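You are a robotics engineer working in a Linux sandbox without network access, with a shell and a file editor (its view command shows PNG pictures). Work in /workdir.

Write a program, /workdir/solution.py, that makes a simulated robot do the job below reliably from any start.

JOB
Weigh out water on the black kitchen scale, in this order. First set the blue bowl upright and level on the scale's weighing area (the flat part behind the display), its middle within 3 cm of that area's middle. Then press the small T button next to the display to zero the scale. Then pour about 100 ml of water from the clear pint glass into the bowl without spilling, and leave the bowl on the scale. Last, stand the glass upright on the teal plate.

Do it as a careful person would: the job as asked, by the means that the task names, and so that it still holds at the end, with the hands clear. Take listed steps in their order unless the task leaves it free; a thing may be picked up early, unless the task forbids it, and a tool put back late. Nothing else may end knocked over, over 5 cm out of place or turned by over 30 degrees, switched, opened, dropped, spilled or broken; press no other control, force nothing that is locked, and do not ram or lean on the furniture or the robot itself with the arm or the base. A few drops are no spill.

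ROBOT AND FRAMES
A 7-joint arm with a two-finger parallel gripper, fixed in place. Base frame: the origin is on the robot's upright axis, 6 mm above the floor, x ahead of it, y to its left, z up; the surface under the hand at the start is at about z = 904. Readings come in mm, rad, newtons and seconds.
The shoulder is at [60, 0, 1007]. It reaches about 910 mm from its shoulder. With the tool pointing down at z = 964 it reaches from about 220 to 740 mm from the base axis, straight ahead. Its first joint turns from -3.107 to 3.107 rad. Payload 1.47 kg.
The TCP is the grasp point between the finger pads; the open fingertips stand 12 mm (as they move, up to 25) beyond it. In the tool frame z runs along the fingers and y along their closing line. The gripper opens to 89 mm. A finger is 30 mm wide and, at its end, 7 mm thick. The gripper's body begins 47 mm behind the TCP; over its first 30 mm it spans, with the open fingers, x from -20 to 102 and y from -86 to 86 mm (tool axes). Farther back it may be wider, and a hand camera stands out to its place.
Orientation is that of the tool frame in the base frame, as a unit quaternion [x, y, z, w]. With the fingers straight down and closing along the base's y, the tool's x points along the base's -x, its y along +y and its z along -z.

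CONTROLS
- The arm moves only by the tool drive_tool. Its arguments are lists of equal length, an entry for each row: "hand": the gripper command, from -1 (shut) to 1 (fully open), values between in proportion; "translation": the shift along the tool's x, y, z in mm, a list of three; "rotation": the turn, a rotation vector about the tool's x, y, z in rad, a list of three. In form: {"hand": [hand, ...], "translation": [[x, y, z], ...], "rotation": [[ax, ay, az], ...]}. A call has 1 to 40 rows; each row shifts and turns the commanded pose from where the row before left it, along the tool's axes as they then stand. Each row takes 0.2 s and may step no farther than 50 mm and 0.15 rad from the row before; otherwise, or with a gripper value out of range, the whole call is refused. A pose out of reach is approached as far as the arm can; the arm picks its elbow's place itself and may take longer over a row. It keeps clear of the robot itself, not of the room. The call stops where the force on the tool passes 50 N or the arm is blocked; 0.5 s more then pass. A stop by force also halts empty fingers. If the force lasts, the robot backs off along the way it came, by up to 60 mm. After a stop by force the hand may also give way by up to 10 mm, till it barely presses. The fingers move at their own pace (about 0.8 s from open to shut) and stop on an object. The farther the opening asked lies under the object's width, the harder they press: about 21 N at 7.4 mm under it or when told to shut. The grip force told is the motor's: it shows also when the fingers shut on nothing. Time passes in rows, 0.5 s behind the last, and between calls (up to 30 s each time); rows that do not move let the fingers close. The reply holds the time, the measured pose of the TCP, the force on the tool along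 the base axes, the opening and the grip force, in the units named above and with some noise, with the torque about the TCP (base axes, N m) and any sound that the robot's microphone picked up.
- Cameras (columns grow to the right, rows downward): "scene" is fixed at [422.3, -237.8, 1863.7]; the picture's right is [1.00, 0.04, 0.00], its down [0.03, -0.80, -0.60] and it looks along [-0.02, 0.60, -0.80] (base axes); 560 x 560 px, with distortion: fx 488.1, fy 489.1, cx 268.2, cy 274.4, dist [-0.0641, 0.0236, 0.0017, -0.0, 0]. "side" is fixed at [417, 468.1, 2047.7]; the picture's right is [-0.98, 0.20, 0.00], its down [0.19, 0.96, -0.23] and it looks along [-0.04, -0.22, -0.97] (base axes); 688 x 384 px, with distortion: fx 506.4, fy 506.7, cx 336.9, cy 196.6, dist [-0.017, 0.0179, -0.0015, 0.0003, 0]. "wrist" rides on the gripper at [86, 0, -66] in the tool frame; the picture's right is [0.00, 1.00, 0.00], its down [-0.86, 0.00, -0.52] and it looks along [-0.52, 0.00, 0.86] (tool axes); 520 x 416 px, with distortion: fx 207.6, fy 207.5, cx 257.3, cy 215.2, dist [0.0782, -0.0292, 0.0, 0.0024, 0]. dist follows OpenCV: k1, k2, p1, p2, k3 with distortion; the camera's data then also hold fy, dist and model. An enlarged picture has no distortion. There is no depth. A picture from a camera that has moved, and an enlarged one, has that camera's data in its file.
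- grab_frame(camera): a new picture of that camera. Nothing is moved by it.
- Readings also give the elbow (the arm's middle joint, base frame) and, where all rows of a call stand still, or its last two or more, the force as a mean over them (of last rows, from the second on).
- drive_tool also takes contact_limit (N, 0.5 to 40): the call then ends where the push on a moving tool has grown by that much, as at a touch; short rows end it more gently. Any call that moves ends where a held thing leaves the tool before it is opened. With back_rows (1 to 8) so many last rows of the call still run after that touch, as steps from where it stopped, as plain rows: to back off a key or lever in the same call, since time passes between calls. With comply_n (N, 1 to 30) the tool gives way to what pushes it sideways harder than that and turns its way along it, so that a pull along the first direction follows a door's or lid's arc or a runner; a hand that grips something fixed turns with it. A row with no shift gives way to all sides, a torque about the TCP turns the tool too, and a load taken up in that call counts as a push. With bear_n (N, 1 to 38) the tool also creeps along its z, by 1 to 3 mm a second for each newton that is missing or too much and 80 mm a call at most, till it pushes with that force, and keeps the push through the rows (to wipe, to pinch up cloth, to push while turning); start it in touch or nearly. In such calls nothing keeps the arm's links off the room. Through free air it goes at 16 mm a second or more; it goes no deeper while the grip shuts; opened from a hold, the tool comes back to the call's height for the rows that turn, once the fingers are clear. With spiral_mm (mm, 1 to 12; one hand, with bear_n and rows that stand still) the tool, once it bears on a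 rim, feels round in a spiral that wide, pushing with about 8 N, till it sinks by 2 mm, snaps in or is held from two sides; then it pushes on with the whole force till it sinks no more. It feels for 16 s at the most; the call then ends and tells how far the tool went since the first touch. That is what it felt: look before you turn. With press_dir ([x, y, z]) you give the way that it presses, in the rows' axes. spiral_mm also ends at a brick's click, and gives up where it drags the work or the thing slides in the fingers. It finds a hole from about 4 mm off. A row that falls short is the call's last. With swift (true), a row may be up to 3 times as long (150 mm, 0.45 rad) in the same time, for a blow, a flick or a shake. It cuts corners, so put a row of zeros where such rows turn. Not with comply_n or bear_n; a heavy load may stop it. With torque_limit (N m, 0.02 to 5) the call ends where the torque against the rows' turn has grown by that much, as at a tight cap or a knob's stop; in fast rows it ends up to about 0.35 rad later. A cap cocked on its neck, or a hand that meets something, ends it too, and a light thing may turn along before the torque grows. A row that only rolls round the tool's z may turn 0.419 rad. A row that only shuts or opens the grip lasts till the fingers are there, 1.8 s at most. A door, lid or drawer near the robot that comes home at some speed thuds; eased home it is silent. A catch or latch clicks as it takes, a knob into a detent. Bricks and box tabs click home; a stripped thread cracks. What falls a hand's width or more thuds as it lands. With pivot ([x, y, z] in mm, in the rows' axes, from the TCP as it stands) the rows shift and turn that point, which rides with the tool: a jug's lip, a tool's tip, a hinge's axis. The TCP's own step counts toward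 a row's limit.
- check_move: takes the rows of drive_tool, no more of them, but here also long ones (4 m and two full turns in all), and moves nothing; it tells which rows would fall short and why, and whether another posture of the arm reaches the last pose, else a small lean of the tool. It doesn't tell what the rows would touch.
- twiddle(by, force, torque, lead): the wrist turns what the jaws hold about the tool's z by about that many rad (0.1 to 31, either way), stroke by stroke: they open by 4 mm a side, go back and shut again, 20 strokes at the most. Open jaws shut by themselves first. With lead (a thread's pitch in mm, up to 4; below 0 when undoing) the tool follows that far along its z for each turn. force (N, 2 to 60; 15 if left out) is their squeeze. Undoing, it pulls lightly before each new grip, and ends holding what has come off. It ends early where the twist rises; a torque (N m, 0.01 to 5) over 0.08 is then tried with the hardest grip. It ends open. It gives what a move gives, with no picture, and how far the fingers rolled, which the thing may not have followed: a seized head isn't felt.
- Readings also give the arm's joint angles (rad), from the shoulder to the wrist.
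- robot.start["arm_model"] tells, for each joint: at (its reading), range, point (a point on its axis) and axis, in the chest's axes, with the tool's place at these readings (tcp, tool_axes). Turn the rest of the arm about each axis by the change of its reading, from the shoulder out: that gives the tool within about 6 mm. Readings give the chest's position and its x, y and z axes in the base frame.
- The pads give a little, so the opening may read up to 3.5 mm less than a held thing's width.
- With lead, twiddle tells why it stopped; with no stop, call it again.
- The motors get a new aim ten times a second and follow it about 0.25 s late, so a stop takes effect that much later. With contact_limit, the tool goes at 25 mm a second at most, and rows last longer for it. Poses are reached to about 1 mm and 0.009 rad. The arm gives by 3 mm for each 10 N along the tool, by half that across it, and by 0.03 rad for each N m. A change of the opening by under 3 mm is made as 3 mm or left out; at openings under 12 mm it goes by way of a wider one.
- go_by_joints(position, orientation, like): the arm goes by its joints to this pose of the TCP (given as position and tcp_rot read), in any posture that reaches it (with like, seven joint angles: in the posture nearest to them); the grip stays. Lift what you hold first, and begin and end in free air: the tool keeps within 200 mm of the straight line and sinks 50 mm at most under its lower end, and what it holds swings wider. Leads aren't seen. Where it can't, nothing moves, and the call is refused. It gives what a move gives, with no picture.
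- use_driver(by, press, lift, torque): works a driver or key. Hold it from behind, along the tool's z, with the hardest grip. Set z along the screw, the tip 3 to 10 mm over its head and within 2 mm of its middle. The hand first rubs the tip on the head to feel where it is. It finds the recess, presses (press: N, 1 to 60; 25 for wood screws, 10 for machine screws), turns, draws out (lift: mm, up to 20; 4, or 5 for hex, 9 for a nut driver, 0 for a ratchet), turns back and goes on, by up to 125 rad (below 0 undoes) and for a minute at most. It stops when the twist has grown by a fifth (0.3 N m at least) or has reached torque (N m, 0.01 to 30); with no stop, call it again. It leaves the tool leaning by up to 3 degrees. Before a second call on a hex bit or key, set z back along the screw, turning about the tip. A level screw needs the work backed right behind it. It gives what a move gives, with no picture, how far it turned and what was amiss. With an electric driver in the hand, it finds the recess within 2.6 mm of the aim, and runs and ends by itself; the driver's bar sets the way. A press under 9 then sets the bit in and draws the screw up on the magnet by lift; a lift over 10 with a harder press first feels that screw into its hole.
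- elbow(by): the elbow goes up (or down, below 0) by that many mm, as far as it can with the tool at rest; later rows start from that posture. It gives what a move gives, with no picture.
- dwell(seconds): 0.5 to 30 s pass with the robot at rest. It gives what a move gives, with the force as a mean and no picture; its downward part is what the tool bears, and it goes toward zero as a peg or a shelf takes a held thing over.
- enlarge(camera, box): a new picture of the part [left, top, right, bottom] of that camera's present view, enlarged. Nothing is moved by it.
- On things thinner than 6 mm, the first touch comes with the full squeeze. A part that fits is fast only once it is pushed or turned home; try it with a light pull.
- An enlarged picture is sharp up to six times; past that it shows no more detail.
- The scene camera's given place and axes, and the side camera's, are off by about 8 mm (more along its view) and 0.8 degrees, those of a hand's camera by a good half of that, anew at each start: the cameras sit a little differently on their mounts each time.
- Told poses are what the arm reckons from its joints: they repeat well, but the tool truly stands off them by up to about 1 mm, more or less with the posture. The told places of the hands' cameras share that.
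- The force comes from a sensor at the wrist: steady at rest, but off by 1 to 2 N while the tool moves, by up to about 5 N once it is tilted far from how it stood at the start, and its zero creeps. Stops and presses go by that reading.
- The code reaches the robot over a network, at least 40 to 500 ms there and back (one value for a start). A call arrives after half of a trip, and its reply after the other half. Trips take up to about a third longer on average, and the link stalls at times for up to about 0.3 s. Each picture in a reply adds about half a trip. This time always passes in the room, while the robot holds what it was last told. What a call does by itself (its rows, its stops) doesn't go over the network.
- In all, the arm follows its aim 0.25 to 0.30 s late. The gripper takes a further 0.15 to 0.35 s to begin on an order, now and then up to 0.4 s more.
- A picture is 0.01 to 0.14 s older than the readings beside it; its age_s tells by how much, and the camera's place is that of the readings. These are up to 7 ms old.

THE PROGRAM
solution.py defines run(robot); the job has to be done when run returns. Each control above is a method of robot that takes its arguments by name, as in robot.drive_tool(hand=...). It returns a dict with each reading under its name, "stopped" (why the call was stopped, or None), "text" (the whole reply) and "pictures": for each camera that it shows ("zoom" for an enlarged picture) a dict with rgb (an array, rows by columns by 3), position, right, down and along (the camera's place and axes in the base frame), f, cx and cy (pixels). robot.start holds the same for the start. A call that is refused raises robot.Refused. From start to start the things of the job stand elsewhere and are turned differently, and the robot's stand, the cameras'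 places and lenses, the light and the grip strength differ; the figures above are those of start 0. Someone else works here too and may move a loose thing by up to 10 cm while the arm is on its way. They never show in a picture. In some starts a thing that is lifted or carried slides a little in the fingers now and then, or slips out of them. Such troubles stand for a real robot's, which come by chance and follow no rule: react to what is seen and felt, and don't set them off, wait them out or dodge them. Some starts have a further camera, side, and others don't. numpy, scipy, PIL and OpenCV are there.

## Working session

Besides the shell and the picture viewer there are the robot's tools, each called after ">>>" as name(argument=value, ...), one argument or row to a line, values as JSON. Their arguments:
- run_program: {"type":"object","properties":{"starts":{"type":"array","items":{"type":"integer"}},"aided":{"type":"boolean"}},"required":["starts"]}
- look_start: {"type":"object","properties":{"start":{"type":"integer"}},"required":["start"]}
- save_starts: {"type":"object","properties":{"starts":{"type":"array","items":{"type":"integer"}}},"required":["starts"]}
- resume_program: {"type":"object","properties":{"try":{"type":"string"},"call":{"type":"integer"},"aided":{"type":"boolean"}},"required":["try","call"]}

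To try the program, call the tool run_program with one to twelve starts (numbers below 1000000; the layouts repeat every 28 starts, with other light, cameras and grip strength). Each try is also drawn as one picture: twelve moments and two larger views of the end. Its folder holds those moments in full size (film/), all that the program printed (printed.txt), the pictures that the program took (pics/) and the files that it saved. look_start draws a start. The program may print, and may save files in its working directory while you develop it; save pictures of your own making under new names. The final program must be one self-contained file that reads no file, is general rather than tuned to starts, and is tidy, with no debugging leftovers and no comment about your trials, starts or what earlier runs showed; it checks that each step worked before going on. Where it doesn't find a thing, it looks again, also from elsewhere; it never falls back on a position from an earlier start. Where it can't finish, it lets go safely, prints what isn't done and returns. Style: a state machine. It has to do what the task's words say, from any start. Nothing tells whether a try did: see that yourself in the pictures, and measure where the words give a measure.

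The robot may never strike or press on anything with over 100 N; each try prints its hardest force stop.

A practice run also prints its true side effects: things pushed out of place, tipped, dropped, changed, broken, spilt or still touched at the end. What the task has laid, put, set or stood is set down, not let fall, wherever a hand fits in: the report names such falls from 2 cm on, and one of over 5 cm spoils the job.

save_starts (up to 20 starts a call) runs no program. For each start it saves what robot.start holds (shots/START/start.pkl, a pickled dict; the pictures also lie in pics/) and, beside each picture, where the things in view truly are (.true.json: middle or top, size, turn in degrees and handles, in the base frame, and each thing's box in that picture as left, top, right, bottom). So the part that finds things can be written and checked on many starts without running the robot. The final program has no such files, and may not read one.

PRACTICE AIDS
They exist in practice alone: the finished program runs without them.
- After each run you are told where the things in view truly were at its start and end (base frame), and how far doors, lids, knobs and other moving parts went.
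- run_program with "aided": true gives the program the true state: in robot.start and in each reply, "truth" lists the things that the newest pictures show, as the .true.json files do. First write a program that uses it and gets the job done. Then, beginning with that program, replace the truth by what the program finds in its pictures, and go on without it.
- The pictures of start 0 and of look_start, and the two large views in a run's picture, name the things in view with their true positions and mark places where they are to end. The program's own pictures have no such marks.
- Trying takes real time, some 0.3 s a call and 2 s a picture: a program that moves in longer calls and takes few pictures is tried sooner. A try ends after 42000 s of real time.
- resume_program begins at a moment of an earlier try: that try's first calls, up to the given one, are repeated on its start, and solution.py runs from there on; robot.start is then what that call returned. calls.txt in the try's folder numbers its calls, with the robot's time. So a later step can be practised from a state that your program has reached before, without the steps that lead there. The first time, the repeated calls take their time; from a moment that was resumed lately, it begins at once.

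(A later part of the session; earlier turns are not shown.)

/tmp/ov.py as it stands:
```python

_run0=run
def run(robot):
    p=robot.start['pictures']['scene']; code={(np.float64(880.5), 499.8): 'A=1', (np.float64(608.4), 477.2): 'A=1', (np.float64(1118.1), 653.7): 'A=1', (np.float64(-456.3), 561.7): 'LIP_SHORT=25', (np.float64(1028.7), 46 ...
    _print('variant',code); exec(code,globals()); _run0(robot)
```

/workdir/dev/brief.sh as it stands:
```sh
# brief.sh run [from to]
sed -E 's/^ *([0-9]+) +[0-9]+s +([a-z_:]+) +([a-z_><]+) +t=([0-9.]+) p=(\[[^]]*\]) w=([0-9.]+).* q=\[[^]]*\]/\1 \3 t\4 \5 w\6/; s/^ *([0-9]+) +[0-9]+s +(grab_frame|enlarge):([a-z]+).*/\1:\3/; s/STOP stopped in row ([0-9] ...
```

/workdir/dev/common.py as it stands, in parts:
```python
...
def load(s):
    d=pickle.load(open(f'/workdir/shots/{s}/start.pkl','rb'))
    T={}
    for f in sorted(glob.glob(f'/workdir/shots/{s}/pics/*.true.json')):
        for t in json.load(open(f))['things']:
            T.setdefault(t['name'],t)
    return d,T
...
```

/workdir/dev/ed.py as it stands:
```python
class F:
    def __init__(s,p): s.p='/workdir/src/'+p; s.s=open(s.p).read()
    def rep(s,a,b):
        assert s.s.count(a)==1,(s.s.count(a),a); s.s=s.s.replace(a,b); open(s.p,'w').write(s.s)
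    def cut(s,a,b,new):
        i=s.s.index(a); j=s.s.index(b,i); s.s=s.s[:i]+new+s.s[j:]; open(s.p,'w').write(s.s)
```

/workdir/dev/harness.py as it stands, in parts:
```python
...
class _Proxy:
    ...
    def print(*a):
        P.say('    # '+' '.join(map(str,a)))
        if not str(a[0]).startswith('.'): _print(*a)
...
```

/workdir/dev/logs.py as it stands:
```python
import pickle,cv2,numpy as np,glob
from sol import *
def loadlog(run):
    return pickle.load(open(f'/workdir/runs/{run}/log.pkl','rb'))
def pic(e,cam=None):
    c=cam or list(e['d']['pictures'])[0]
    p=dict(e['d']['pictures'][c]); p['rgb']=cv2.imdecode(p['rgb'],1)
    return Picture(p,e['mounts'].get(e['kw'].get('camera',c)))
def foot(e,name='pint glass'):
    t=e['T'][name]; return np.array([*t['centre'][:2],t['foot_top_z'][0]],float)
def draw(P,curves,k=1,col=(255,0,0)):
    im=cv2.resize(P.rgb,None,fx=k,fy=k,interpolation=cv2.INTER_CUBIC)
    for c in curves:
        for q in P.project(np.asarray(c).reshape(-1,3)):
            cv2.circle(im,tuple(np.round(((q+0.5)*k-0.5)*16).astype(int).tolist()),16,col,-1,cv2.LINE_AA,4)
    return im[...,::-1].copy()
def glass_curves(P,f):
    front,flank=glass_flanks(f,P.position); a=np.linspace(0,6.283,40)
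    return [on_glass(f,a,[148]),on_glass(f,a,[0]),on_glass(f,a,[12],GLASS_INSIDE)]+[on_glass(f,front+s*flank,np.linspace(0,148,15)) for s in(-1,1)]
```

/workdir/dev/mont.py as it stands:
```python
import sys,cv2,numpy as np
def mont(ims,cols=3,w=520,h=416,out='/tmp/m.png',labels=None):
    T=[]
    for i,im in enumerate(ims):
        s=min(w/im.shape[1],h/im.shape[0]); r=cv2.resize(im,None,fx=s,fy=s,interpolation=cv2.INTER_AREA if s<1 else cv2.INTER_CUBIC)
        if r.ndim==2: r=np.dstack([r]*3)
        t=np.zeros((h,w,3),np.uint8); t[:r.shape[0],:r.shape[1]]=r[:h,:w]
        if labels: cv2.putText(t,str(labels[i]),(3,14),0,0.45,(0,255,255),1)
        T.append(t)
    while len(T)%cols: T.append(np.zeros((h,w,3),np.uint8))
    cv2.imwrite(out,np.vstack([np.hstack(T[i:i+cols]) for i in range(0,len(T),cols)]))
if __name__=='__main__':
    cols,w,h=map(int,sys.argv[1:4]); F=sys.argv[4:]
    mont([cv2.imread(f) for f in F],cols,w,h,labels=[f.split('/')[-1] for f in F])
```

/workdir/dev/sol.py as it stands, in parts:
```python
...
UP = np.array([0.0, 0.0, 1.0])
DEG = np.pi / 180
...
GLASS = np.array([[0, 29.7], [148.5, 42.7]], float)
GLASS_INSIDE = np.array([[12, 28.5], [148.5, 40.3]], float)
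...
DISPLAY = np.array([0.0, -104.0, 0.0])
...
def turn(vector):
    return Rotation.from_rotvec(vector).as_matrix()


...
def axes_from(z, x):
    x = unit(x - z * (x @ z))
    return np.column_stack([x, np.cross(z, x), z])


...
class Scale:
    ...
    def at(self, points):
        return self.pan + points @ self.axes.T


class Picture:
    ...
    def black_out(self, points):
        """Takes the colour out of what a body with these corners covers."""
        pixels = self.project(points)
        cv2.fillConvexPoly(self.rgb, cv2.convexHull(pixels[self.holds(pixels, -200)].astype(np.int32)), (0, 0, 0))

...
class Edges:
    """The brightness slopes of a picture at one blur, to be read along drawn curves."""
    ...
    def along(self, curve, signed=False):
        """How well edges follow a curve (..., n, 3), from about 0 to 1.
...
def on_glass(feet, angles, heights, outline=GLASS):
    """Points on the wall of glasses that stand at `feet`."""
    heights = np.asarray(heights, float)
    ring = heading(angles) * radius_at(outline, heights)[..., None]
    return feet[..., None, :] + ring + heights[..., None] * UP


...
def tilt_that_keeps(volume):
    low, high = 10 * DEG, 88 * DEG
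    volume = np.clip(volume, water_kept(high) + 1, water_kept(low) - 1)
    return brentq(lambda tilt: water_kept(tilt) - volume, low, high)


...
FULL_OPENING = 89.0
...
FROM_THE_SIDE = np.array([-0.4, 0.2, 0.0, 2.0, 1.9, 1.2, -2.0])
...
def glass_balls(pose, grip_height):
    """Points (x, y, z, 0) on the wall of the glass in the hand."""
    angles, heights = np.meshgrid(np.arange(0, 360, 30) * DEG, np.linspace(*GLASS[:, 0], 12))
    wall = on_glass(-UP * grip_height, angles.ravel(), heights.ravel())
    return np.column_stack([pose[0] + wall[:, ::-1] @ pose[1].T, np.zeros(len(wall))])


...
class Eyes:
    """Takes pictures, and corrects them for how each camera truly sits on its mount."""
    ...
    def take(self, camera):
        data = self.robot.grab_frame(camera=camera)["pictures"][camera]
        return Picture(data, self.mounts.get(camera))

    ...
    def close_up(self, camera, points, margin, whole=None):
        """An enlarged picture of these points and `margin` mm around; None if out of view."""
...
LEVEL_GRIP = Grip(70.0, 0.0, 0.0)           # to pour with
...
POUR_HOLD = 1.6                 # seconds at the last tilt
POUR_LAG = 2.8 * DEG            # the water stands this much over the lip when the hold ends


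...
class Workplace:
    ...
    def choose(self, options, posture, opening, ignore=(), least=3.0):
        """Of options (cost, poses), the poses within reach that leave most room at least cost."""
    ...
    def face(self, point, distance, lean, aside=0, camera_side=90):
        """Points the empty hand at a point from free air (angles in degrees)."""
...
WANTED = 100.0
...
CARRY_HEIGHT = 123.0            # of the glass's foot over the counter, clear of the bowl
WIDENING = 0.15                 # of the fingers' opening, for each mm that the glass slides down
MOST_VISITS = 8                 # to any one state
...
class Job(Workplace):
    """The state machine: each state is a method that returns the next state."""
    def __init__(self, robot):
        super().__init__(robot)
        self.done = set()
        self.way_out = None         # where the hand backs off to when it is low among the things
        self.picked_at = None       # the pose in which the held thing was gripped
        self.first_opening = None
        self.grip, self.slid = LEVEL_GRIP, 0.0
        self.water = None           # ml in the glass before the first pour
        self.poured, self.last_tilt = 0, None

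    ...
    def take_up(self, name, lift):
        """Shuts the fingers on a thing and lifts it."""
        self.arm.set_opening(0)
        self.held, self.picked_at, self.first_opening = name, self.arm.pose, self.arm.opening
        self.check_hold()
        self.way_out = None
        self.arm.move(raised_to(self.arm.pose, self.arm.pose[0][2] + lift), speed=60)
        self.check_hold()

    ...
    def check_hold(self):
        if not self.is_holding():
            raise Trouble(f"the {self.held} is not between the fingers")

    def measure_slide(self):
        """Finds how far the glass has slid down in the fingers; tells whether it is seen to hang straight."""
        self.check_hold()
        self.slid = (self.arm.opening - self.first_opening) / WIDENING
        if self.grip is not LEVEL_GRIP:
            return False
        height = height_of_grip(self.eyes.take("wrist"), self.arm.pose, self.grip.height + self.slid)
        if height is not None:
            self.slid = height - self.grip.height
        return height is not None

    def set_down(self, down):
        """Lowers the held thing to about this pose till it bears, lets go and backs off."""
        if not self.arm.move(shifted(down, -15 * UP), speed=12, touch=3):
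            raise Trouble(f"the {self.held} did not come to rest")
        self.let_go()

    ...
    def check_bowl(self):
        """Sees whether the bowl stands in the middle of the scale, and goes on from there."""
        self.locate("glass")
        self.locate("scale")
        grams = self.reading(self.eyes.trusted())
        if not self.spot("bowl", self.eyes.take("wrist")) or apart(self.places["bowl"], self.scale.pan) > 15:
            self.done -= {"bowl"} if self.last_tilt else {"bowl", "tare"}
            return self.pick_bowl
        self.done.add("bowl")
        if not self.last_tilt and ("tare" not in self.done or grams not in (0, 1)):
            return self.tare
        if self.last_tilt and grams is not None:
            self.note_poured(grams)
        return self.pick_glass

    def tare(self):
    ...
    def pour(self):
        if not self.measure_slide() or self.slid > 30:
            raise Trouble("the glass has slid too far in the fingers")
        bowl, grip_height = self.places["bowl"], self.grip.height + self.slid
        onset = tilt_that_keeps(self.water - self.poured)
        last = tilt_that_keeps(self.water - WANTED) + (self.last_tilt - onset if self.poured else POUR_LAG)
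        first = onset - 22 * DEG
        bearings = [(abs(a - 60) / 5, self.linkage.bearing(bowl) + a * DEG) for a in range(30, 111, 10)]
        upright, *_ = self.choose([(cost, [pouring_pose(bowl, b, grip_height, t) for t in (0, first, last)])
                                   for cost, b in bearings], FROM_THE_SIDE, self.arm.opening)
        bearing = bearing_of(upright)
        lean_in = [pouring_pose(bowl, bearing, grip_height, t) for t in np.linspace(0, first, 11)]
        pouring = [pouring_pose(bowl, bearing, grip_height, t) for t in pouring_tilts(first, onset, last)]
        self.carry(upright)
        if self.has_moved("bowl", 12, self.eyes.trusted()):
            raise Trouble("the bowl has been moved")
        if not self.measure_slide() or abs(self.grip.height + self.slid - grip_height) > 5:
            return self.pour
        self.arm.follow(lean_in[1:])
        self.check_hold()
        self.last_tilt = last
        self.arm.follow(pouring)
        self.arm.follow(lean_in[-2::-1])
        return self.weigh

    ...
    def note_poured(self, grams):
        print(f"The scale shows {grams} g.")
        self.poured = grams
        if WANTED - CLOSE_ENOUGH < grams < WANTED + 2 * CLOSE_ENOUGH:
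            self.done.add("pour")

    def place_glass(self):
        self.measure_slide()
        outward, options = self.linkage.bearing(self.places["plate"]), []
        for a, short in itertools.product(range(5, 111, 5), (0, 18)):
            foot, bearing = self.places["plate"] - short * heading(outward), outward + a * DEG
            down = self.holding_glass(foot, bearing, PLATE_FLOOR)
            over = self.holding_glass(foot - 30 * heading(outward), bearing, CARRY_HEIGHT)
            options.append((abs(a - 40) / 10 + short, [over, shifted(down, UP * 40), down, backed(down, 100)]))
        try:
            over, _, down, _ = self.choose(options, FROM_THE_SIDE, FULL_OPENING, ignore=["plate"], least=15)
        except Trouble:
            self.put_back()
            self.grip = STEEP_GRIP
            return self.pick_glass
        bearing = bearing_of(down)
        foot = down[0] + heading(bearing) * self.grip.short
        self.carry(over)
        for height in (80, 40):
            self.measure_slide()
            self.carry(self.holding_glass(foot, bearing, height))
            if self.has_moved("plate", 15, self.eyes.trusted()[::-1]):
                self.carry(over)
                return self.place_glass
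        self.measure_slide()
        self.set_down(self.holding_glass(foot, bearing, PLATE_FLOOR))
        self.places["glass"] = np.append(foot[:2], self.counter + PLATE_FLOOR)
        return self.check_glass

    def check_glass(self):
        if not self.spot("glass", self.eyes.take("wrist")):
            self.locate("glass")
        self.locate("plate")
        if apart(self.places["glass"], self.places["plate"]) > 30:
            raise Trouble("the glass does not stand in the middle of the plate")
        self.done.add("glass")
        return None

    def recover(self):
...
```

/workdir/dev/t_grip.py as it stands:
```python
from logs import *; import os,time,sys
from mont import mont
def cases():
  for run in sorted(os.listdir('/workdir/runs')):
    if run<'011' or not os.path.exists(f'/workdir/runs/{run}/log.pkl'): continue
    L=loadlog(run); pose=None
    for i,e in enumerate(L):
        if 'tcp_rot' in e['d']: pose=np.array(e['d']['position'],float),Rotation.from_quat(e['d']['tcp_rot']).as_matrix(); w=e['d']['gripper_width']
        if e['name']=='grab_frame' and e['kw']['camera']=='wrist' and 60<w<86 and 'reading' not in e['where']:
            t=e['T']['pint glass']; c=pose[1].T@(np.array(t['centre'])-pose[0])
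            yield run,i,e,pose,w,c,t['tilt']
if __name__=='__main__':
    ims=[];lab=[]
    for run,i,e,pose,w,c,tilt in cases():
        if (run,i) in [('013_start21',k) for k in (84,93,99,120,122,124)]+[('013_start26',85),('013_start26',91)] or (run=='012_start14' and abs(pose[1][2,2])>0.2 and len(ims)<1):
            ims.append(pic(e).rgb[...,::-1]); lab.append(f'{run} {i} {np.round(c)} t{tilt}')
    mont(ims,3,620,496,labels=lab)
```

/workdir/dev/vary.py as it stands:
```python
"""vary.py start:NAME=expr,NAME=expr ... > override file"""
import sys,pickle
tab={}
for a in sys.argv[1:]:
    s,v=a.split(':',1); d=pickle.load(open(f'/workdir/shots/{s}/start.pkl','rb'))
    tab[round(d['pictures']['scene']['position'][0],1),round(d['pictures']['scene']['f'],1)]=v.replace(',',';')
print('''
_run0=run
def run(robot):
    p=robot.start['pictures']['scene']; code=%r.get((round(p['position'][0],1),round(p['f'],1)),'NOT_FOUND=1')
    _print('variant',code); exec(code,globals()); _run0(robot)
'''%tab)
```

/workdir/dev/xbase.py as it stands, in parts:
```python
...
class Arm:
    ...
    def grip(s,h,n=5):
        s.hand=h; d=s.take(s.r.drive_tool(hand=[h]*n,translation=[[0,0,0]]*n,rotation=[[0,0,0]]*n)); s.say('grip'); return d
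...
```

View /tmp/m.png

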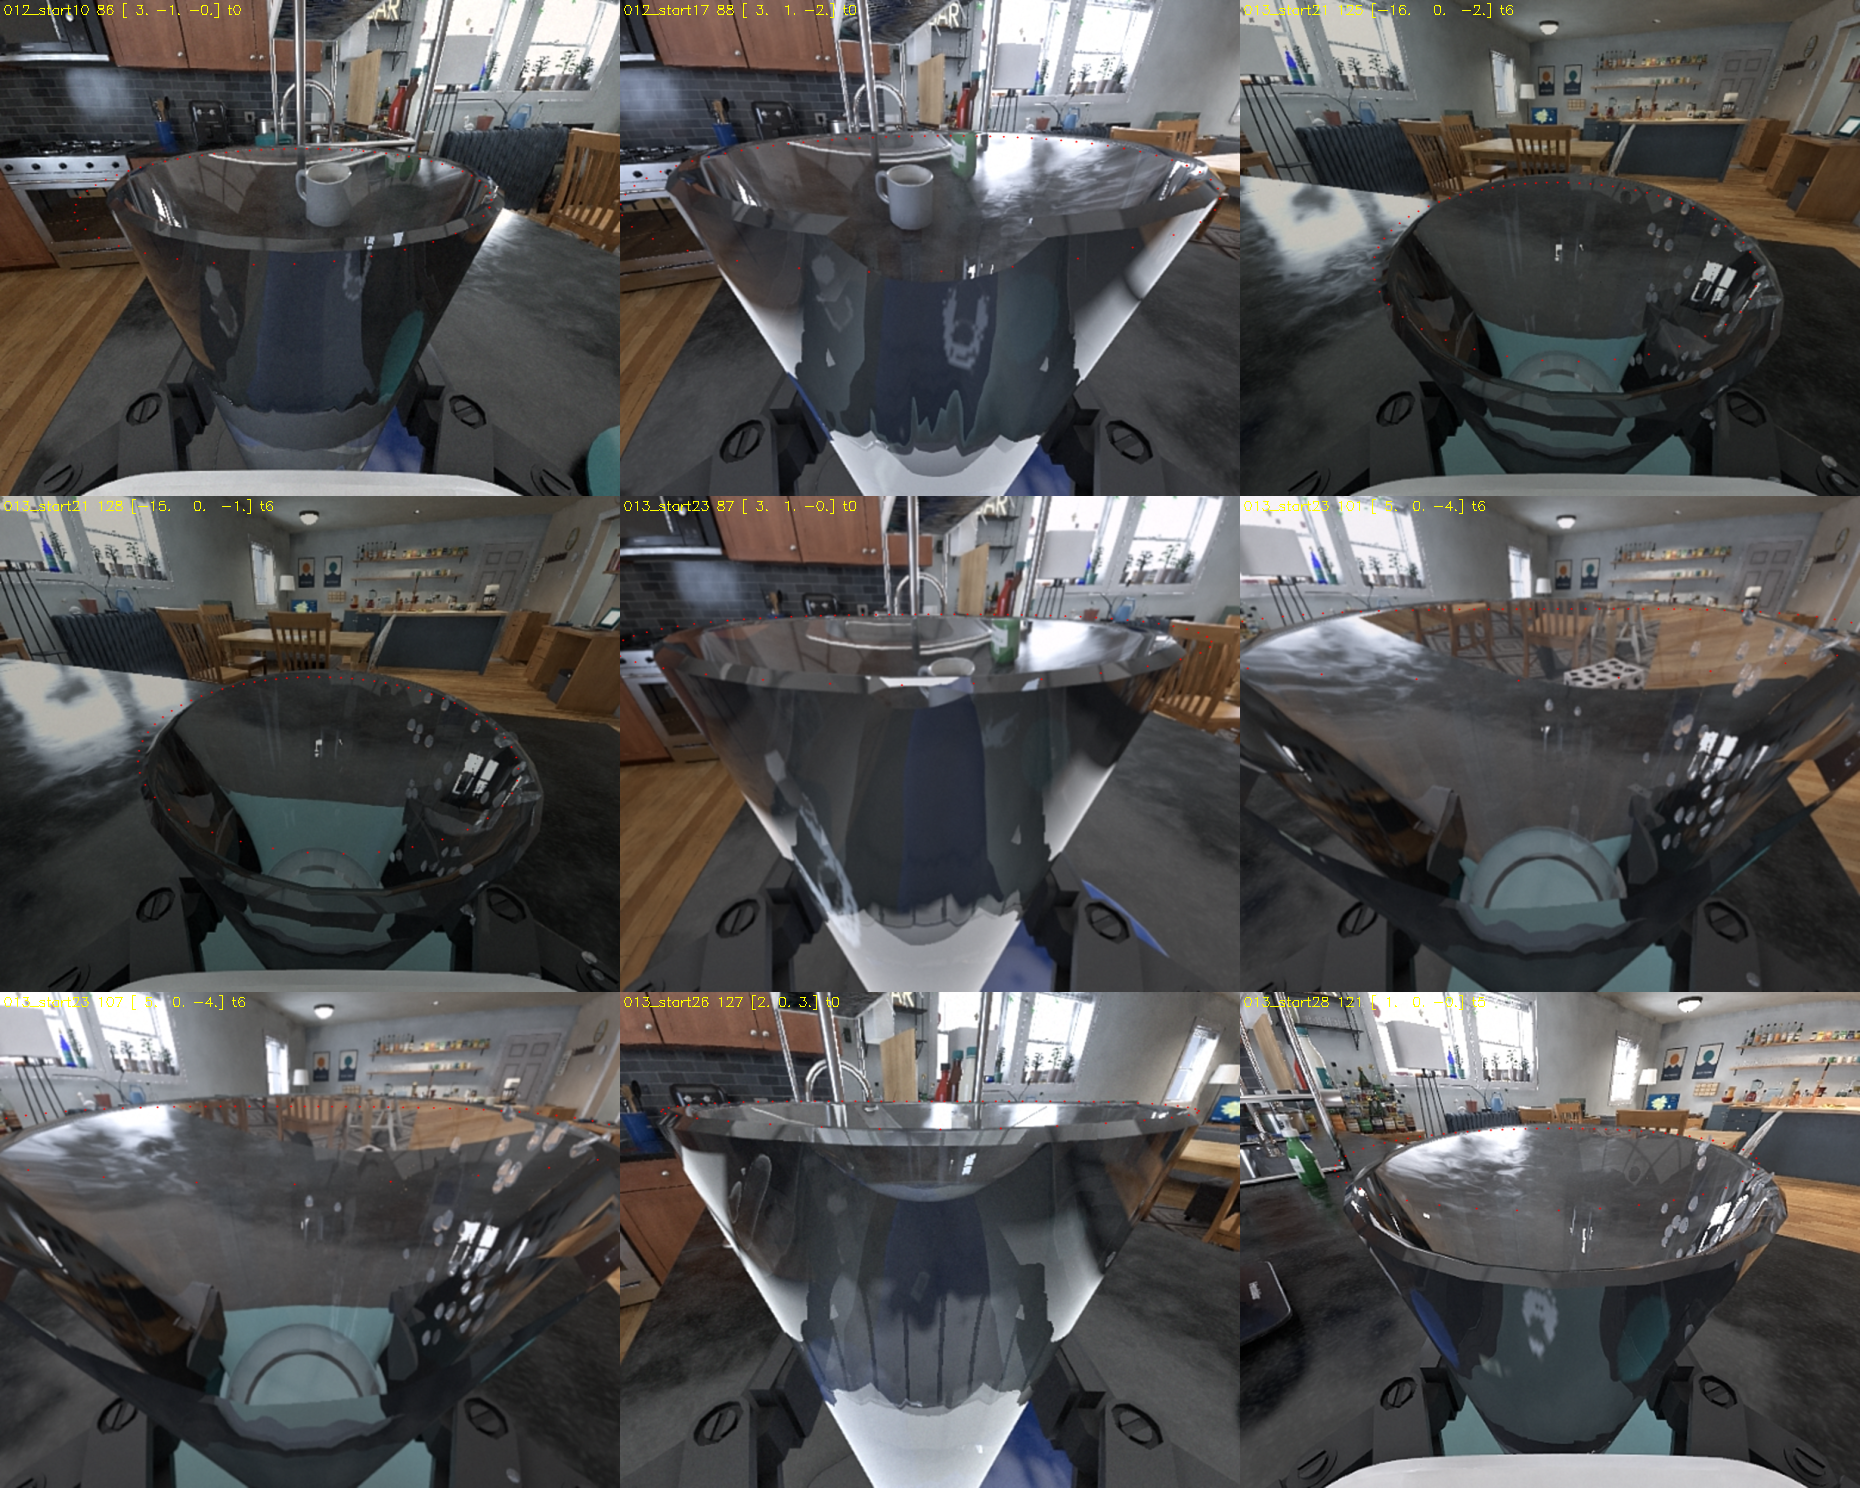

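```bash
cd /workdir/dev && cat > /tmp/g.py <<'E'
import sys; sys.path.insert(0,'/workdir/dev')
from t_grip import *
def height_of_grip(picture, tool, expected, least):
    rim, heights = -UP * GLASS[1, 0], np.linspace(100, 145, 16)
    curves = [on_glass(rim, np.full(16, side * 48 * DEG), heights) for side in (-1, 1)]
    curves += [on_glass(rim, np.linspace(*span, 16), GLASS[1:, 0], outline) for span, outline in
               (((-0.8, 0.8), GLASS), ((-0.8, 0.8), GLASS_INSIDE), ((1.0, 2.4), GLASS), ((2.4, 3.9), GLASS), ((3.9, 5.3), GLASS))]
    curves = np.array(curves) @ axes_from(np.eye(3)[0], -np.eye(3)[2]).T
    def fits(edges, guesses):
        axes = turn(guesses[:, 3:] * DEG * [0, 1, 0])
        points = guesses[:, None, None, :3] + np.einsum("gij,cpj->gcpi", axes, curves)
        surprise = np.minimum(np.abs(GLASS[1,0]-guesses[:,0]-expected)/12,1)
        return edges.along(tool[0] + points @ tool[1].T).mean(axis=1)-PEN*surprise-0.004*np.abs(guesses[:,3])
    guesses=np.array(list(itertools.product(GLASS[1,0]-np.arange(least,expected+28,1.5),(-1.5,1.5),np.arange(-15,11,1.5),(-5,0,5))))
    coarse, fine = Edges(picture, 3.0), Edges(picture, 1.3)
    rough=fits(coarse,guesses)
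    steps=np.array(list(itertools.product((-1,0,1),repeat=4)))
    out=[]
    for _ in range(5):
        guess=guesses[np.argmax(rough)]
        rough[np.abs(guesses-guess).max(axis=1)<4]=-1
        for edges,size in ((coarse,1),(fine,0.7),(fine,0.5),(fine,0.3)):
            local=fits(edges,guess+steps*size); guess=guess+steps[np.argmax(local)]*size
        out.append((local.max(),GLASS[1,0]-guess[0]))
    return max(out)
C=pickle.load(open('/tmp/cases.pkl','rb'))
def one(a):
    run,i,e,pose,w,c,tilt=a; h=74.25-c[0]; P=pic(e)
    return [(s,g-h) for s,g in (height_of_grip(P,pose,h+d,h+d-4) for d in (0,-20))]
from multiprocessing import Pool
for PEN in (0.0,0.05):
    with Pool(2) as p: R=np.array(p.map(one,C))
    for k in (0,1): print(PEN,k,'score pct',np.round(np.percentile(R[:,k,0],[0,5,50]),2),'err',np.round(np.percentile(R[:,k,1],[0,2,10,50,90,98,100]),1),'bad',[(C[j][0][4:],C[j][1]) for j in np.flatnonzero(abs(R[:,k,1])>8)][:8],(abs(R[:,k,1])>8).sum())
E
time python3 /tmp/g.py
```

```text
0.0 0 score pct [0.33 0.38 0.47] err [-4.  -2.9 -1.2  0.8  2.5  3.3  5. ] bad [] 0
0.0 1 score pct [0.32 0.38 0.47] err [-23.8  -5.7  -2.2   0.7   2.3   3.1   4.3] bad [('start25', 127)] 1
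0.05 0 score pct [0.32 0.38 0.46] err [-4.  -2.8 -1.2  0.7  2.4  3.2  5. ] bad [] 0
0.05 1 score pct [0.27 0.33 0.42] err [-23.8  -6.8  -2.3   0.7   2.3   3.1   4.3] bad [('start25', 124), ('start25', 127), ('start21', 125)] 3
real	0m50.753s
user	1m31.840s
sys	0m6.211s
```

```bash
cd /workdir/dev && cat > drops.py <<'E'
import sys,os; from logs import *; from mont import mont
ims=[];lab=[]
for run in sorted(os.listdir('/workdir/runs')):
    if not run.startswith(sys.argv[1]): continue
    L=loadlog(run); E=[(i,e) for i,e in enumerate(L) if e['name']=='enlarge' and 'weigh' in e['where']]
    i,e=E[-1]; im=pic(e).rgb[...,::-1].astype(float); ims.append((255*(im/255)**0.6).astype(np.uint8)); lab.append(f"{run} "+open(f'/workdir/runs/{run}/printed.txt').readline().strip())
mont(ims,4,470,470,labels=lab)
E
python3 drops.py 013; sh brief.sh 013_start28 84 128; grep -h HEARD ../runs/013*/log.txt | sed 's/.*HEARD/HEARD/' | cut -c1-80 | sort | uniq -c
```

```text
84 pick_glass>take_up t123.5 [226, 447, 1106] w72.0 [glass [226, 447, 1110] tilt 0] 85:wrist  # .grip True 1.8
86 pour>carry t126.8 [162, 604, 1106] w72.0 [glass [161, 605, 1110] tilt 0] 87:wrist  # .spot bowl False False 88:scene  # .spot bowl True [-1.5 0.2 0.3] 89:wrist  # .grip True 3.0
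90 pour t131.2 [136, 576, 1076] w71.3 [glass [137, 578, 1078] tilt 39]
91 pour t137.5 [138, 577, 1075] w71.3 [glass [139, 579, 1077] tilt 37]
92 pour t140.3 [162, 605, 1108] w71.3 [glass [161, 606, 1111] tilt 4] 93:wrist  # .grip True 8.8
94 weigh>carry t144.7 [290, 382, 1114] w71.5 [glass [289, 381, 1115] tilt 5] 95:wrist 96:wrist 97:wrist 98:wrist  # .reading 66  # The scale shows 66 g. 99:wrist  # .grip True 12.1
100 pour>carry t151.0 [163, 605, 1117] w71.5 [glass [163, 604, 1118] tilt 5] 101:wrist  # .spot bowl False False 102:scene  # .spot bowl True [-1.4 0.3 0.3] 103:wrist  # .grip True 12.1
104 pour t155.4 [140, 579, 1078] w71.5 [glass [141, 579, 1078] tilt 45]
105 pour t161.3 [141, 580, 1076] w71.5 [glass [142, 580, 1077] tilt 41]
106 pour t164.1 [162, 605, 1117] w71.5 [glass [162, 604, 1119] tilt 5] 107:wrist  # .grip True 11.7
108 weigh>carry t168.5 [290, 383, 1118] w71.5 [glass [290, 382, 1119] tilt 5] 109:wrist 110:wrist 111:wrist 112:wrist  # .reading 107  # The scale shows 107 g. 113:wrist  # .grip True 11.3
114 place_glass>carry t174.7 [549, 494, 1118] w71.5 [glass [549, 493, 1119] tilt 5] 115:wrist  # .grip True 11.7
116 place_glass>carry t177.0 [570, 516, 1074] w71.5 [glass [569, 515, 1075] tilt 5] 117:side  # .spot plate True [-7.4 3. 0.3] 118:wrist  # .grip True 11.7
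119 place_glass>carry t179.7 [570, 514, 1034] w71.5 [glass [570, 514, 1036] tilt 5] 120:side  # .spot plate True [-7.4 2.7 0.3] 121:wrist  # .grip True 11.7
122 place_glass>set_down t185.9 [570, 515, 993] w71.5 TOUCH [glass [570, 514, 994] tilt 5]
123 place_glass>set_down>let_go t187.9 [570, 515, 993] w88.8 [glass [570, 521, 992] tilt 0]
124 place_glass>set_down>let_go>back_off t190.5 [562, 415, 993] w88.8 125:wrist  # .spot glass True [ 1. -0.6 0.3]
126 check_glass>locate>look_closely>face>travel_over>rise t193.4 [561, 415, 1162] w88.8
127 check_glass>locate>look_closely>face>travel_over t196.2 [496, 385, 1173] w88.8 128:wrist  # .spot plate True [-2.1 0.2 0.3]
      1 HEARD click
      3 HEARD click STOP stopped in row 14: the force on the tool changed by as much as 
      4 HEARD click STOP stopped in row 15: the force on the tool changed by as much as 
```

View /tmp/m.png

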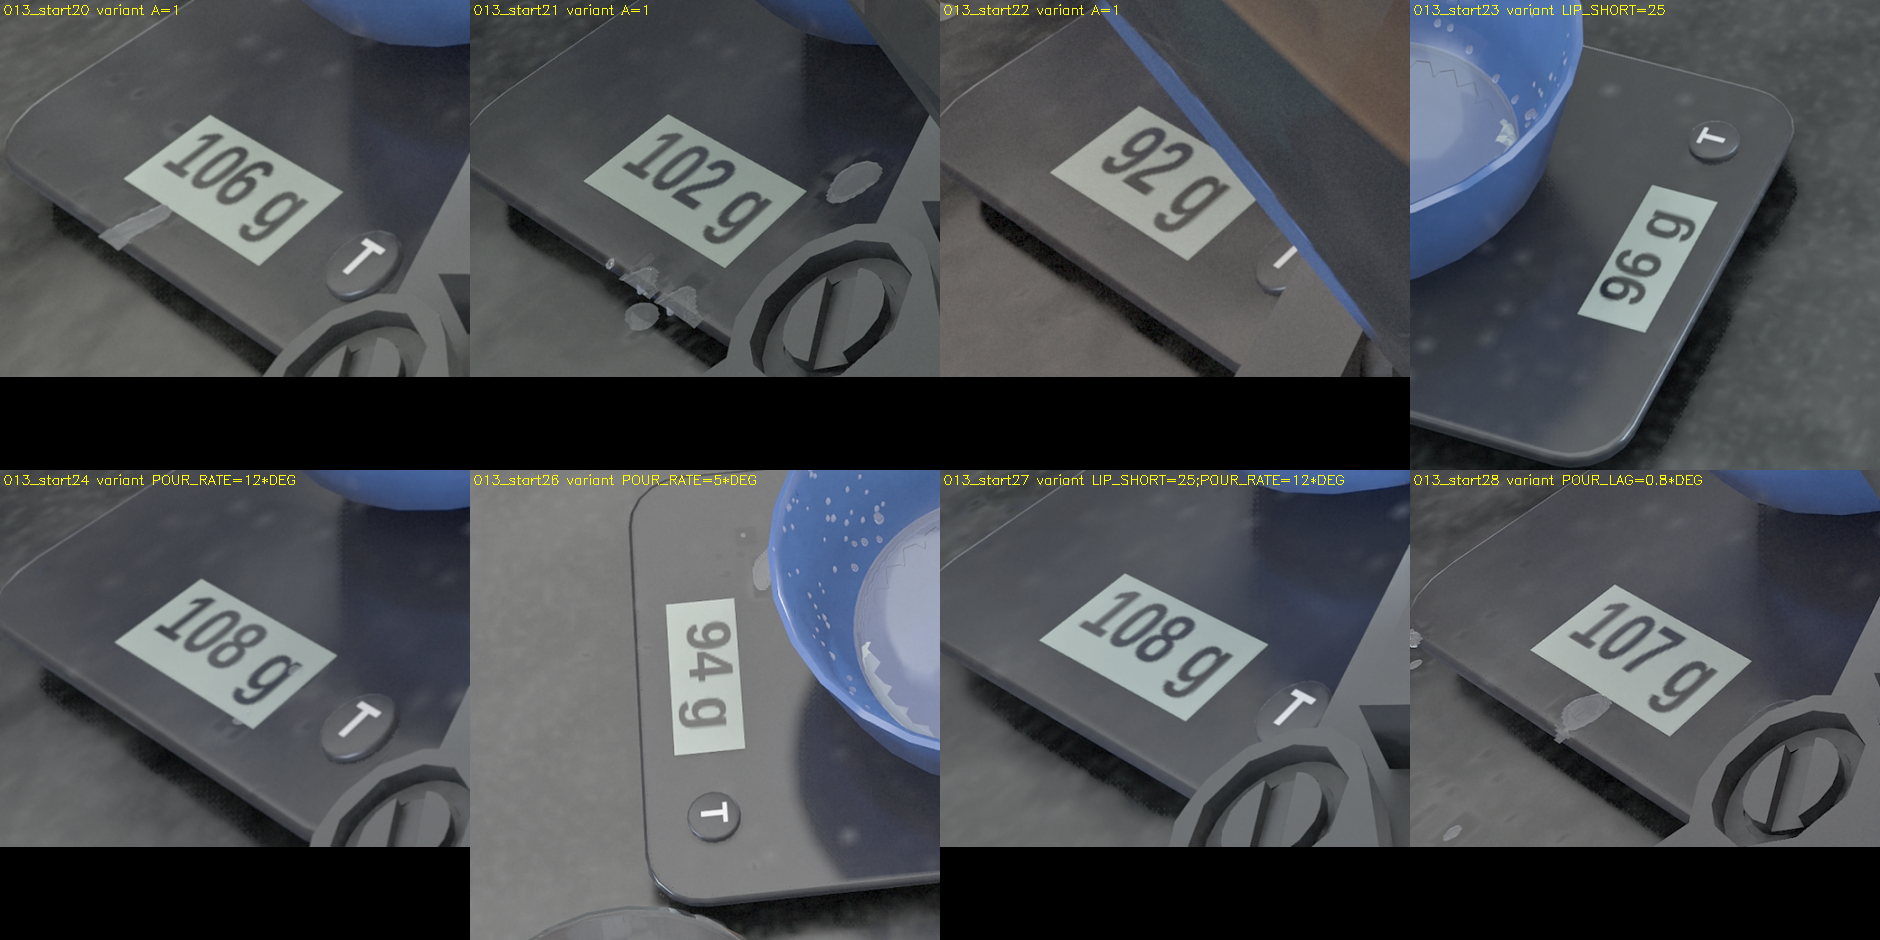

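```bash
cd /workdir/dev && for r in ../runs/01[123]*; do echo -n "$(basename $r): "; grep -E "w=7[0-9]" $r/log.txt | sed -E 's/.* w=([0-9.]+)\/([0-9.]+).*\[glass [^]]*\] tilt ([0-9]+).*/\1|\3/; s/.* w=([0-9.]+)\/([0-9.]+).*/(\2N)/' | tr '\n' ' '; echo; done; python3 - <<'E'
from logs import *
L=loadlog('013_start23')
for i in (84,86,90,91,92,94,100):
    d=L[i]['d']; print(i,d['wrist_force'],d['torque'],d['grasp_force'],len(L[i]['kw']['hand']))
print(L[94]['d']['text'])
E
```

```text
011_start1: (27.7N) 71.2|0 (28.1N) 71.2|0 71.2|0 71.2|34 (28.1N) 71.2|0 71.2|0 71.2|1 71.2|0 
011_start10: 
011_start11: (20.9N) 74.4|0 (21.5N) 77.2|1 77.2|1 77.2|34 (20.1N) 77.2|1 77.2|1 77.2|1 (20.8N) 
011_start2: (27.8N) 71.8|0 (28.0N) 71.8|0 71.8|0 71.8|34 (27.6N) 71.8|0 71.8|0 71.8|0 71.8|0 
011_start3: (27.3N) 73.6|0 (27.5N) 73.6|0 73.6|1 73.6|34 (28.3N) 73.6|0 73.6|0 73.6|0 73.6|0 
011_start4: 74.0|0 74.0|0 (27.7N) 74.0|0 74.0|0 74.0|34 (27.3N) 74.0|0 74.0|0 74.0|0 74.0|0 
011_start7: (27.9N) 74.5|0 (27.9N) 74.5|0 74.5|0 74.5|34 (28.3N) 74.5|0 74.5|0 74.5|0 74.5|0 
011_start9: (25.2N) 73.9|0 (25.8N) 73.9|0 73.6|0 73.6|34 (24.5N) 73.6|0 73.6|1 73.6|1 73.3|0 
012_start10: (27.8N) 74.2|0 74.2|0 74.2|39 74.2|39 74.2|0 74.2|0 74.2|0 74.2|0 74.2|0 74.2|0 
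012_start13: 73.9|0 73.9|0 72.8|1 72.8|39 (25.3N) 72.8|0 71.6|1 71.6|1 71.6|1 71.6|1 71.6|0 
012_start14: (22.8N) 74.5|0 74.5|0 74.5|39 (22.8N) 74.5|0 74.5|0 (23.0N) 74.5|0 74.5|0 74.5|0 (22.9N) 77.3|0 77.3|0 77.3|0 77.3|1 76.6|1 
012_start15: (27.5N) 72.9|0 72.9|0 72.9|39 72.9|39 72.9|0 72.9|0 72.9|0 72.9|0 72.9|0 72.9|0 
012_start16: (28.3N) 74.4|0 74.4|0 74.4|39 (27.9N) 74.4|1 74.4|0 74.4|1 74.4|0 74.4|0 74.4|0 
012_start17: 73.5|0 73.5|0 73.5|0 73.5|39 (19.4N) 73.5|0 73.5|0 73.5|0 73.5|0 73.5|0 73.5|0 
012_start18: (28.2N) 73.1|0 73.1|0 73.1|39 (27.2N) 73.1|0 73.1|0 73.1|0 73.1|0 73.1|0 73.1|0 
012_start25: (21.8N) 77.6|1 77.2|1 77.2|40 (21.2N) 77.2|1 77.2|1 77.2|1 77.2|1 77.2|1 77.2|1 
013_start20: (26.5N) 72.8|0 72.8|0 72.8|39 (26.7N) 72.8|0 72.8|0 72.8|0 72.8|47 (26.7N) 72.8|0 72.8|0 72.8|0 72.8|0 72.8|0 72.8|0 
013_start21: 74.4|0 77.3|1 76.1|1 74.9|38 (27.8N) 74.9|1 74.9|1 74.9|1 74.9|1 74.9|46 74.9|46 74.9|1 74.4|5 74.4|4 73.9|6 73.9|6 73.9|6 
013_start22: (25.1N) 74.1|0 74.1|0 74.1|39 (24.2N) 74.1|0 74.1|0 74.1|0 74.1|0 74.1|0 74.1|0 
013_start23: (27.8N) 71.2|0 71.2|0 71.2|39 71.2|39 71.2|0 70.8|6 70.8|6 70.8|6 70.8|6 70.8|6 
013_start24: (27.9N) 73.3|0 73.3|0 73.3|39 (27.9N) 73.3|0 73.3|0 73.3|0 73.3|47 (27.4N) 73.3|0 73.3|1 73.3|1 73.3|0 73.3|0 73.3|0 
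013_start26: (27.9N) 79.6|3 79.6|3 (26.9N) (27.6N) 74.8|1 74.8|0 74.4|39 (26.9N) 74.4|0 73.6|0 72.4|1 72.4|1 72.4|1 72.4|1 
013_start27: (28.0N) 74.5|0 74.5|0 74.5|39 74.5|39 74.5|0 74.5|0 74.5|0 74.5|48 74.5|46 74.5|0 74.5|0 74.5|0 74.5|0 74.5|0 74.5|0 
013_start28: (27.9N) 72.0|0 72.0|0 71.3|39 71.3|37 71.3|4 71.5|5 71.5|5 71.5|45 71.5|41 71.5|5 71.5|5 71.5|5 71.5|5 71.5|5 71.5|5 
84 [0.1, -0.4, -5.4] [-0.03, -0.09, -0.01] 27.7 13
86 [0.4, -0.6, -4.9] [-0.06, -0.15, 0.06] 27.7 16
90 [0.0, -0.5, -4.9] [-0.04, -0.18, 0.03] 27.3 10
91 [-0.1, 0.0, -4.1] [-0.04, -0.17, 0.06] 27.1 29
92 [0.0, -0.5, -4.1] [-0.06, -0.15, 0.04] 27.9 10
94 [0.1, -0.2, -3.9] [-0.1, -0.02, -0.05] 26.9 15
100 [-0.2, -0.1, -4.2] [-0.06, -0.03, -0.09] 26.5 18
time_s: 130.6
position: [413.7, 259.0, 1103.9]
tcp_rot: [0.575, 0.41, 0.576, -0.412]
wrist_force: [0.1, -0.2, -3.9]
torque: [-0.1, -0.02, -0.05]
gripper_width: 70.8
grasp_force: 26.9
joint angles: [-0.201, -0.565, 0.34, 2.728, 1.963, 1.333, -2.197]
elbow: [-48.8, 39.9, 1281.0]
joints allow a turn about the tool's z of: [5.236, -0.873]
chest position: [-0.1, 0.1, 1007.0]
chest axes: [[1.0, 0.0, -0.0001], [0.0, 1.0, -0.0001], [0.0001, 0.0001, 1.0]]
```

```bash
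cd /workdir/dev && cat > /tmp/e.py <<'E'
import sys; sys.path.insert(0,'/workdir/dev')
from ed import F
f=F('d_glass.py')
f.s=f.s[:f.s.index('def height_of_grip')]+'''def height_of_grip(picture, tool, least, most):
    """How far over its foot the glass is held, by its rim and flanks; None if they are not seen."""
    rim, heights = -UP * GLASS[1, 0], np.linspace(100, 145, 16)
    arcs = [(-0.8, 0.8, GLASS_INSIDE), (-0.8, 0.8, GLASS), (1.0, 2.4, GLASS), (2.4, 3.9, GLASS), (3.9, 5.3, GLASS)]
    curves = [on_glass(rim, np.full(16, side * 48 * DEG), heights) for side in (-1, 1)]
    curves += [on_glass(rim, np.linspace(a, b, 16), GLASS[1:, 0], outline) for a, b, outline in arcs]
    curves = np.array(curves)[..., ::-1] * [1, 1, -1]       # along the tool's axes, angle 0 toward the camera

    def fits(edges, guesses):
        """Scores guesses: the rim's middle in the tool's frame, and the glass's pitch in degrees."""
        pitched = np.einsum("gij,cpj->gcpi", turn(guesses[:, 3:] * [0, DEG, 0]), curves)
        points = tool[0] + (guesses[:, None, None, :3] + pitched) @ tool[1].T
        return edges.along(points).mean(axis=1) - 0.004 * np.abs(guesses[:, 3])

    coarse, fine = Edges(picture, 3.0), Edges(picture, 1.3)
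    guesses = np.array(list(itertools.product(GLASS[1, 0] - np.arange(least, most, 1.5), (-1.5, 1.5),
                                              np.arange(-15, 11, 1.5), (-5, 0, 5))))
    steps = np.array(list(itertools.product((-1, 0, 1), repeat=4)))
    scores, found = fits(coarse, guesses), []
    for _ in range(5):
        guess = guesses[np.argmax(scores)]
        scores[np.abs(guesses - guess).max(axis=1) < 4] = -1
        for edges, size in ((coarse, 1.0), (fine, 0.7), (fine, 0.5), (fine, 0.3)):
            local = fits(edges, guess + size * steps)
            guess = guess + size * steps[np.argmax(local)]
        found.append((local.max(), GLASS[1, 0] - guess[0]))
    score, height = max(found)
    return height if score > 0.27 else None


'''
open(f.p,'w').write(f.s)
f=F('h_job.py')
f.cut('    def measure_slide','    def set_down','''    def measure_slide(self):
        """Finds how far the glass has slid down in the fingers; tells whether it is seen to hang straight."""
        self.check_hold()
        farther = max(0.0, self.arm.opening - self.last_opening) / WIDENING
        self.slid, self.last_opening = self.slid + farther, self.arm.opening
        if self.grip is not LEVEL_GRIP:
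            return False
        felt = self.grip.height + self.slid
        seen = height_of_grip(self.eyes.take("wrist"), self.arm.pose, felt - 4 - 0.3 * farther, felt + 28)
        if seen is not None:
            self.slid = seen - self.grip.height
        return seen is not None

''')
f.rep('self.held, self.picked_at, self.first_opening =','self.held, self.picked_at, self.last_opening =')
f.rep('        self.first_opening = None\n','        self.last_opening = None    # of the fingers on the held thing\n')
f.rep('WIDENING = 0.15 ','WIDENING = 0.14 ')
f.rep('POUR_LAG = 2.8 * DEG            # the water stands this much over the lip when the hold ends\n',
      'POUR_LAG = 3.6 * DEG            # the water stands this much over the lip when the hold ends\nTOP_UP_GAIN = 0.55 * DEG        # a second hold lets the water sink this much farther\n')
f.rep('''        last = tilt_that_keeps(self.water - WANTED) + (self.last_tilt - onset if self.poured else POUR_LAG)
''','''        lag = self.last_tilt - onset - TOP_UP_GAIN if self.poured else POUR_LAG
        first, last = onset - 22 * DEG, tilt_that_keeps(self.water - WANTED) + lag
''')
f.rep('''        first = onset - 22 * DEG
''','')
f.rep('''            self.note_poured(grams)
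        return self.pick_glass
''','''            self.note_poured(grams)
        return None if "glass" in self.done else self.pick_glass
''')
f.rep('''        self.done.add("glass")
        return None
''','''        self.done.add("glass")
        return self.check_bowl
''')
f.rep('''            over, _, down, _ = self.choose(options, FROM_THE_SIDE, FULL_OPENING, ignore=["plate"], least=15)
''','''            over, _, down, _ = self.choose(options, FROM_THE_SIDE, FULL_OPENING, ignore=["plate"],
                                           least=15 if self.grip is LEVEL_GRIP else 5)
''')
E
python3 /tmp/e.py; cat > epi.py <<'E'

_jr=Job.run
def _run_epi(s):
    _jr(s)
    try:
        s.face(s.scale.at(DISPLAY*0.9),300,8,0,90)
        P=s.eyes.close_up('wrist',s.scale.at(np.array([DISPLAY*0.8])),190)
        cv2.imwrite('drops.png',P.rgb[...,::-1])
    except Exception as e: print('epi',repr(e))
Job.run=_run_epi
NO_SIDE=0; DROP_BOWL=None
_ei=Eyes.__init__
def _einit(s,r):
    _ei(s,r)
    if NO_SIDE: s.fixed=['scene']
Eyes.__init__=_einit
def HOOK(P,name,kw,w):
    global DROP_BOWL
    if DROP_BOWL is not None and name=='drive_tool' and w==['place_bowl']:
        T=np.array(kw['translation']); left=np.cumsum(np.linalg.norm(T,axis=1)[::-1])[::-1]
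        n=max(1,int(np.sum(left>DROP_BOWL))); DROP_BOWL=None
        kw['translation']=kw['translation'][:n]+[[0,0,0]]*6+[[0,0,-8]]*3+[[0,0,0]]*6; kw['rotation']=kw['rotation'][:n]+[[0,0,0]]*15
        kw['hand']=kw['hand'][:n]+[-0.4]*9+[-1]*6
E
cd /workdir; python3 dev/vary.py 29:NO_SIDE=1 30:DROP_BOWL=110 31:A=1 32:LIP_SHORT=22,NO_SIDE=1 33:LIP_SHORT=22,DROP_BOWL=100 34:LIP_SHORT=22 35:LIP_SHORT=18,POUR_HOLD=0.8,POUR_LAG=4.7*DEG,NO_SIDE=1 36:LIP_SHORT=18,POUR_HOLD=0.8,POUR_LAG=4.7*DEG,DROP_BOWL=125 37:LIP_SHORT=18,POUR_HOLD=0.8,POUR_LAG=4.7*DEG 38:LIP_SHORT=18,POUR_HOLD=0.8,POUR_LAG=5*DEG,POUR_RATE=12*DEG,NO_SIDE=1 39:LIP_SHORT=18,POUR_HOLD=0.8,POUR_LAG=5*DEG,POUR_RATE=12*DEG,DROP_BOWL=60 14:LIP_SHORT=18,POUR_HOLD=0.8,POUR_LAG=5*DEG,POUR_RATE=12*DEG > /tmp/ov.py; sh dev/mk.sh dev/job_log.py dev/epi.py /tmp/ov.py; python3 -m pyflakes dev/sol.py; cd dev; cat mock.py | head -70; python3 - <<'E'
from logs import *
C=pickle.load(open('/tmp/cases.pkl','rb'))
for run,i,e,pose,w,c,tilt in C[::25]:
    h=74.25-c[0]; P=pic(e); print(round(height_of_grip(P,pose,h-4,h+28)-h,1),end=' '); P.black_out(glass_balls(pose,70)[:,:3])
cv2.imwrite('/tmp/m.png',P.rgb[...,::-1])
E
```

```text
from common import *
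import sol,sys,time
from sol import *
class R: pass
class MArm(Arm):
    def follow(s,poses,touch=None):
        J=s.job; rows=s.rows(poses)
        if np.linalg.norm(rows['translation'],axis=1).max()>50 or np.linalg.norm(rows['rotation'],axis=1).max()>0.15: J.notes.append('ROWLIMIT@'+J.cur())
        for p in poses[::-1][::2]:
            q=s.linkage.solve(p,J.posture)
            if q is None: J.notes.append('noIK@'+J.cur()); break
            st=J.cur(); ig={'pick_bowl':['bowl'],'place_bowl':['bowl'],'tare':['scale'],'pick_glass':['glass'],'place_glass':['glass','plate']}.get(st,[])
            b=np.vstack([hand_balls(p,s.opening),s.linkage.balls(q)]+([glass_balls(p,(J.grip.height+J.slid))] if J.held=="glass" and J.grip is LEVEL_GRIP else []))
            r=J.room(b,ig)
            if r<J.least[0]: J.least=(round(float(r)),st)
        s.pose=poses[-1]
        if touch and sys._getframe(2).f_code.co_name=='set_down':
            s.pose=shifted(s.pose,UP*10); J.T[J.held]=J.scale.pan.copy() if J.held=='bowl' else s.pose[0]-UP*(J.grip.height+J.slid); return True
        if touch and touch>5: J.g=0; return True
        return False
    def swing(s,pose,angles): s.pose=pose
    def set_opening(s,o,wait=True): s.opening=o or {'pick_bowl':7,'pick_glass':73}.get(s.job.cur(),0)
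class M(Job):
    def cur(s):
        f=sys._getframe()
        while f.f_back.f_code.co_name!='attempt': f=f.f_back
        return f.f_code.co_name
    def calibrate(s):
        s.look_closely('scale')
        for aside, lean, camera_side in ((0, 25, 0), (-90, 25, 50), (0, 10, 100), (90, 25, 150)): s.face(s.places["scale"], 250, lean, aside, camera_side)
        return s.pick_bowl
    def spot(s,name,p):
        if name!='scale': s.places[name]=s.T[name]
        return True
    def reading(s,c): return 100 if s.last_tilt else s.g
    def measure_water(s): return 215.
    def measure_slide(s): s.slid=s.gh-70; return True
    def recover(s): return None
def trial(st,rng=None):
    d,T=load(st); r=R(); r.start=d; J=M(r); J.arm=MArm(r); J.arm.job=J; J.notes=[]; J.least=(99,''); J.g=352; J.gh=70
    J.eyes.take=lambda c:None; J.eyes.mounts={'wrist':0}
    t=T['kitchen scale pan']; J.note_scale(Scale(t['top'],t['yaw']*DEG)); J.counter=t['top'][2]-18
    J.T={n:np.array([*T[k]['centre'][:2],J.counter]) for n,k in {'bowl':'prep bowl','glass':'pint glass','plate':'side plate'}.items()}
    what=''
    if rng is not None:
        J.gh=rng.choice([70,92]); what=rng.choice(['bowl','glass','glass','plate']); rad={'bowl':80,'glass':43,'plate':95}
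        while True:
            p=J.T[what]+heading(rng.uniform(0,6.3))*rng.uniform(60,100)
            if all(apart(p,J.T[n])>rad[n]+rad[what]+10 for n in rad if n!=what) and gap_to_scale(np.array([[*p,rad[what]]]),J.scale)>10 and apart(p,J.linkage.shoulder)>280: break
        J.T[what]=p; what+=' %s r%d'%(((p-J.scale.pan)@J.scale.axes)[:2].round(),apart(p,J.linkage.shoulder))
    J.places.update(J.T)
    def pr(x):
        if x.startswith('Trouble'):
            import traceback; J.notes.append(x+'>'.join(f.name for f in traceback.extract_tb(sys.exc_info()[2])[1:]))
    sol.print=pr
    t=time.time(); J.run()
    if J.notes or J.least[0]<9 or J.grip is STEEP_GRIP: print(st,what,J.grip.height,J.least,sorted(set(J.notes)),'%.1fs'%(time.time()-t),flush=True)
if __name__=='__main__':
    n=int(sys.argv[1])
    for k in range(max(n,1)):
        for st in starts()[:27 if n else 99]: trial(st,np.random.default_rng(st+100*k) if n else None)
1.0 0.8 2.0 -0.3 0.5 0.5 0.5 1.0 
python3.13: No module named pyflakes
```

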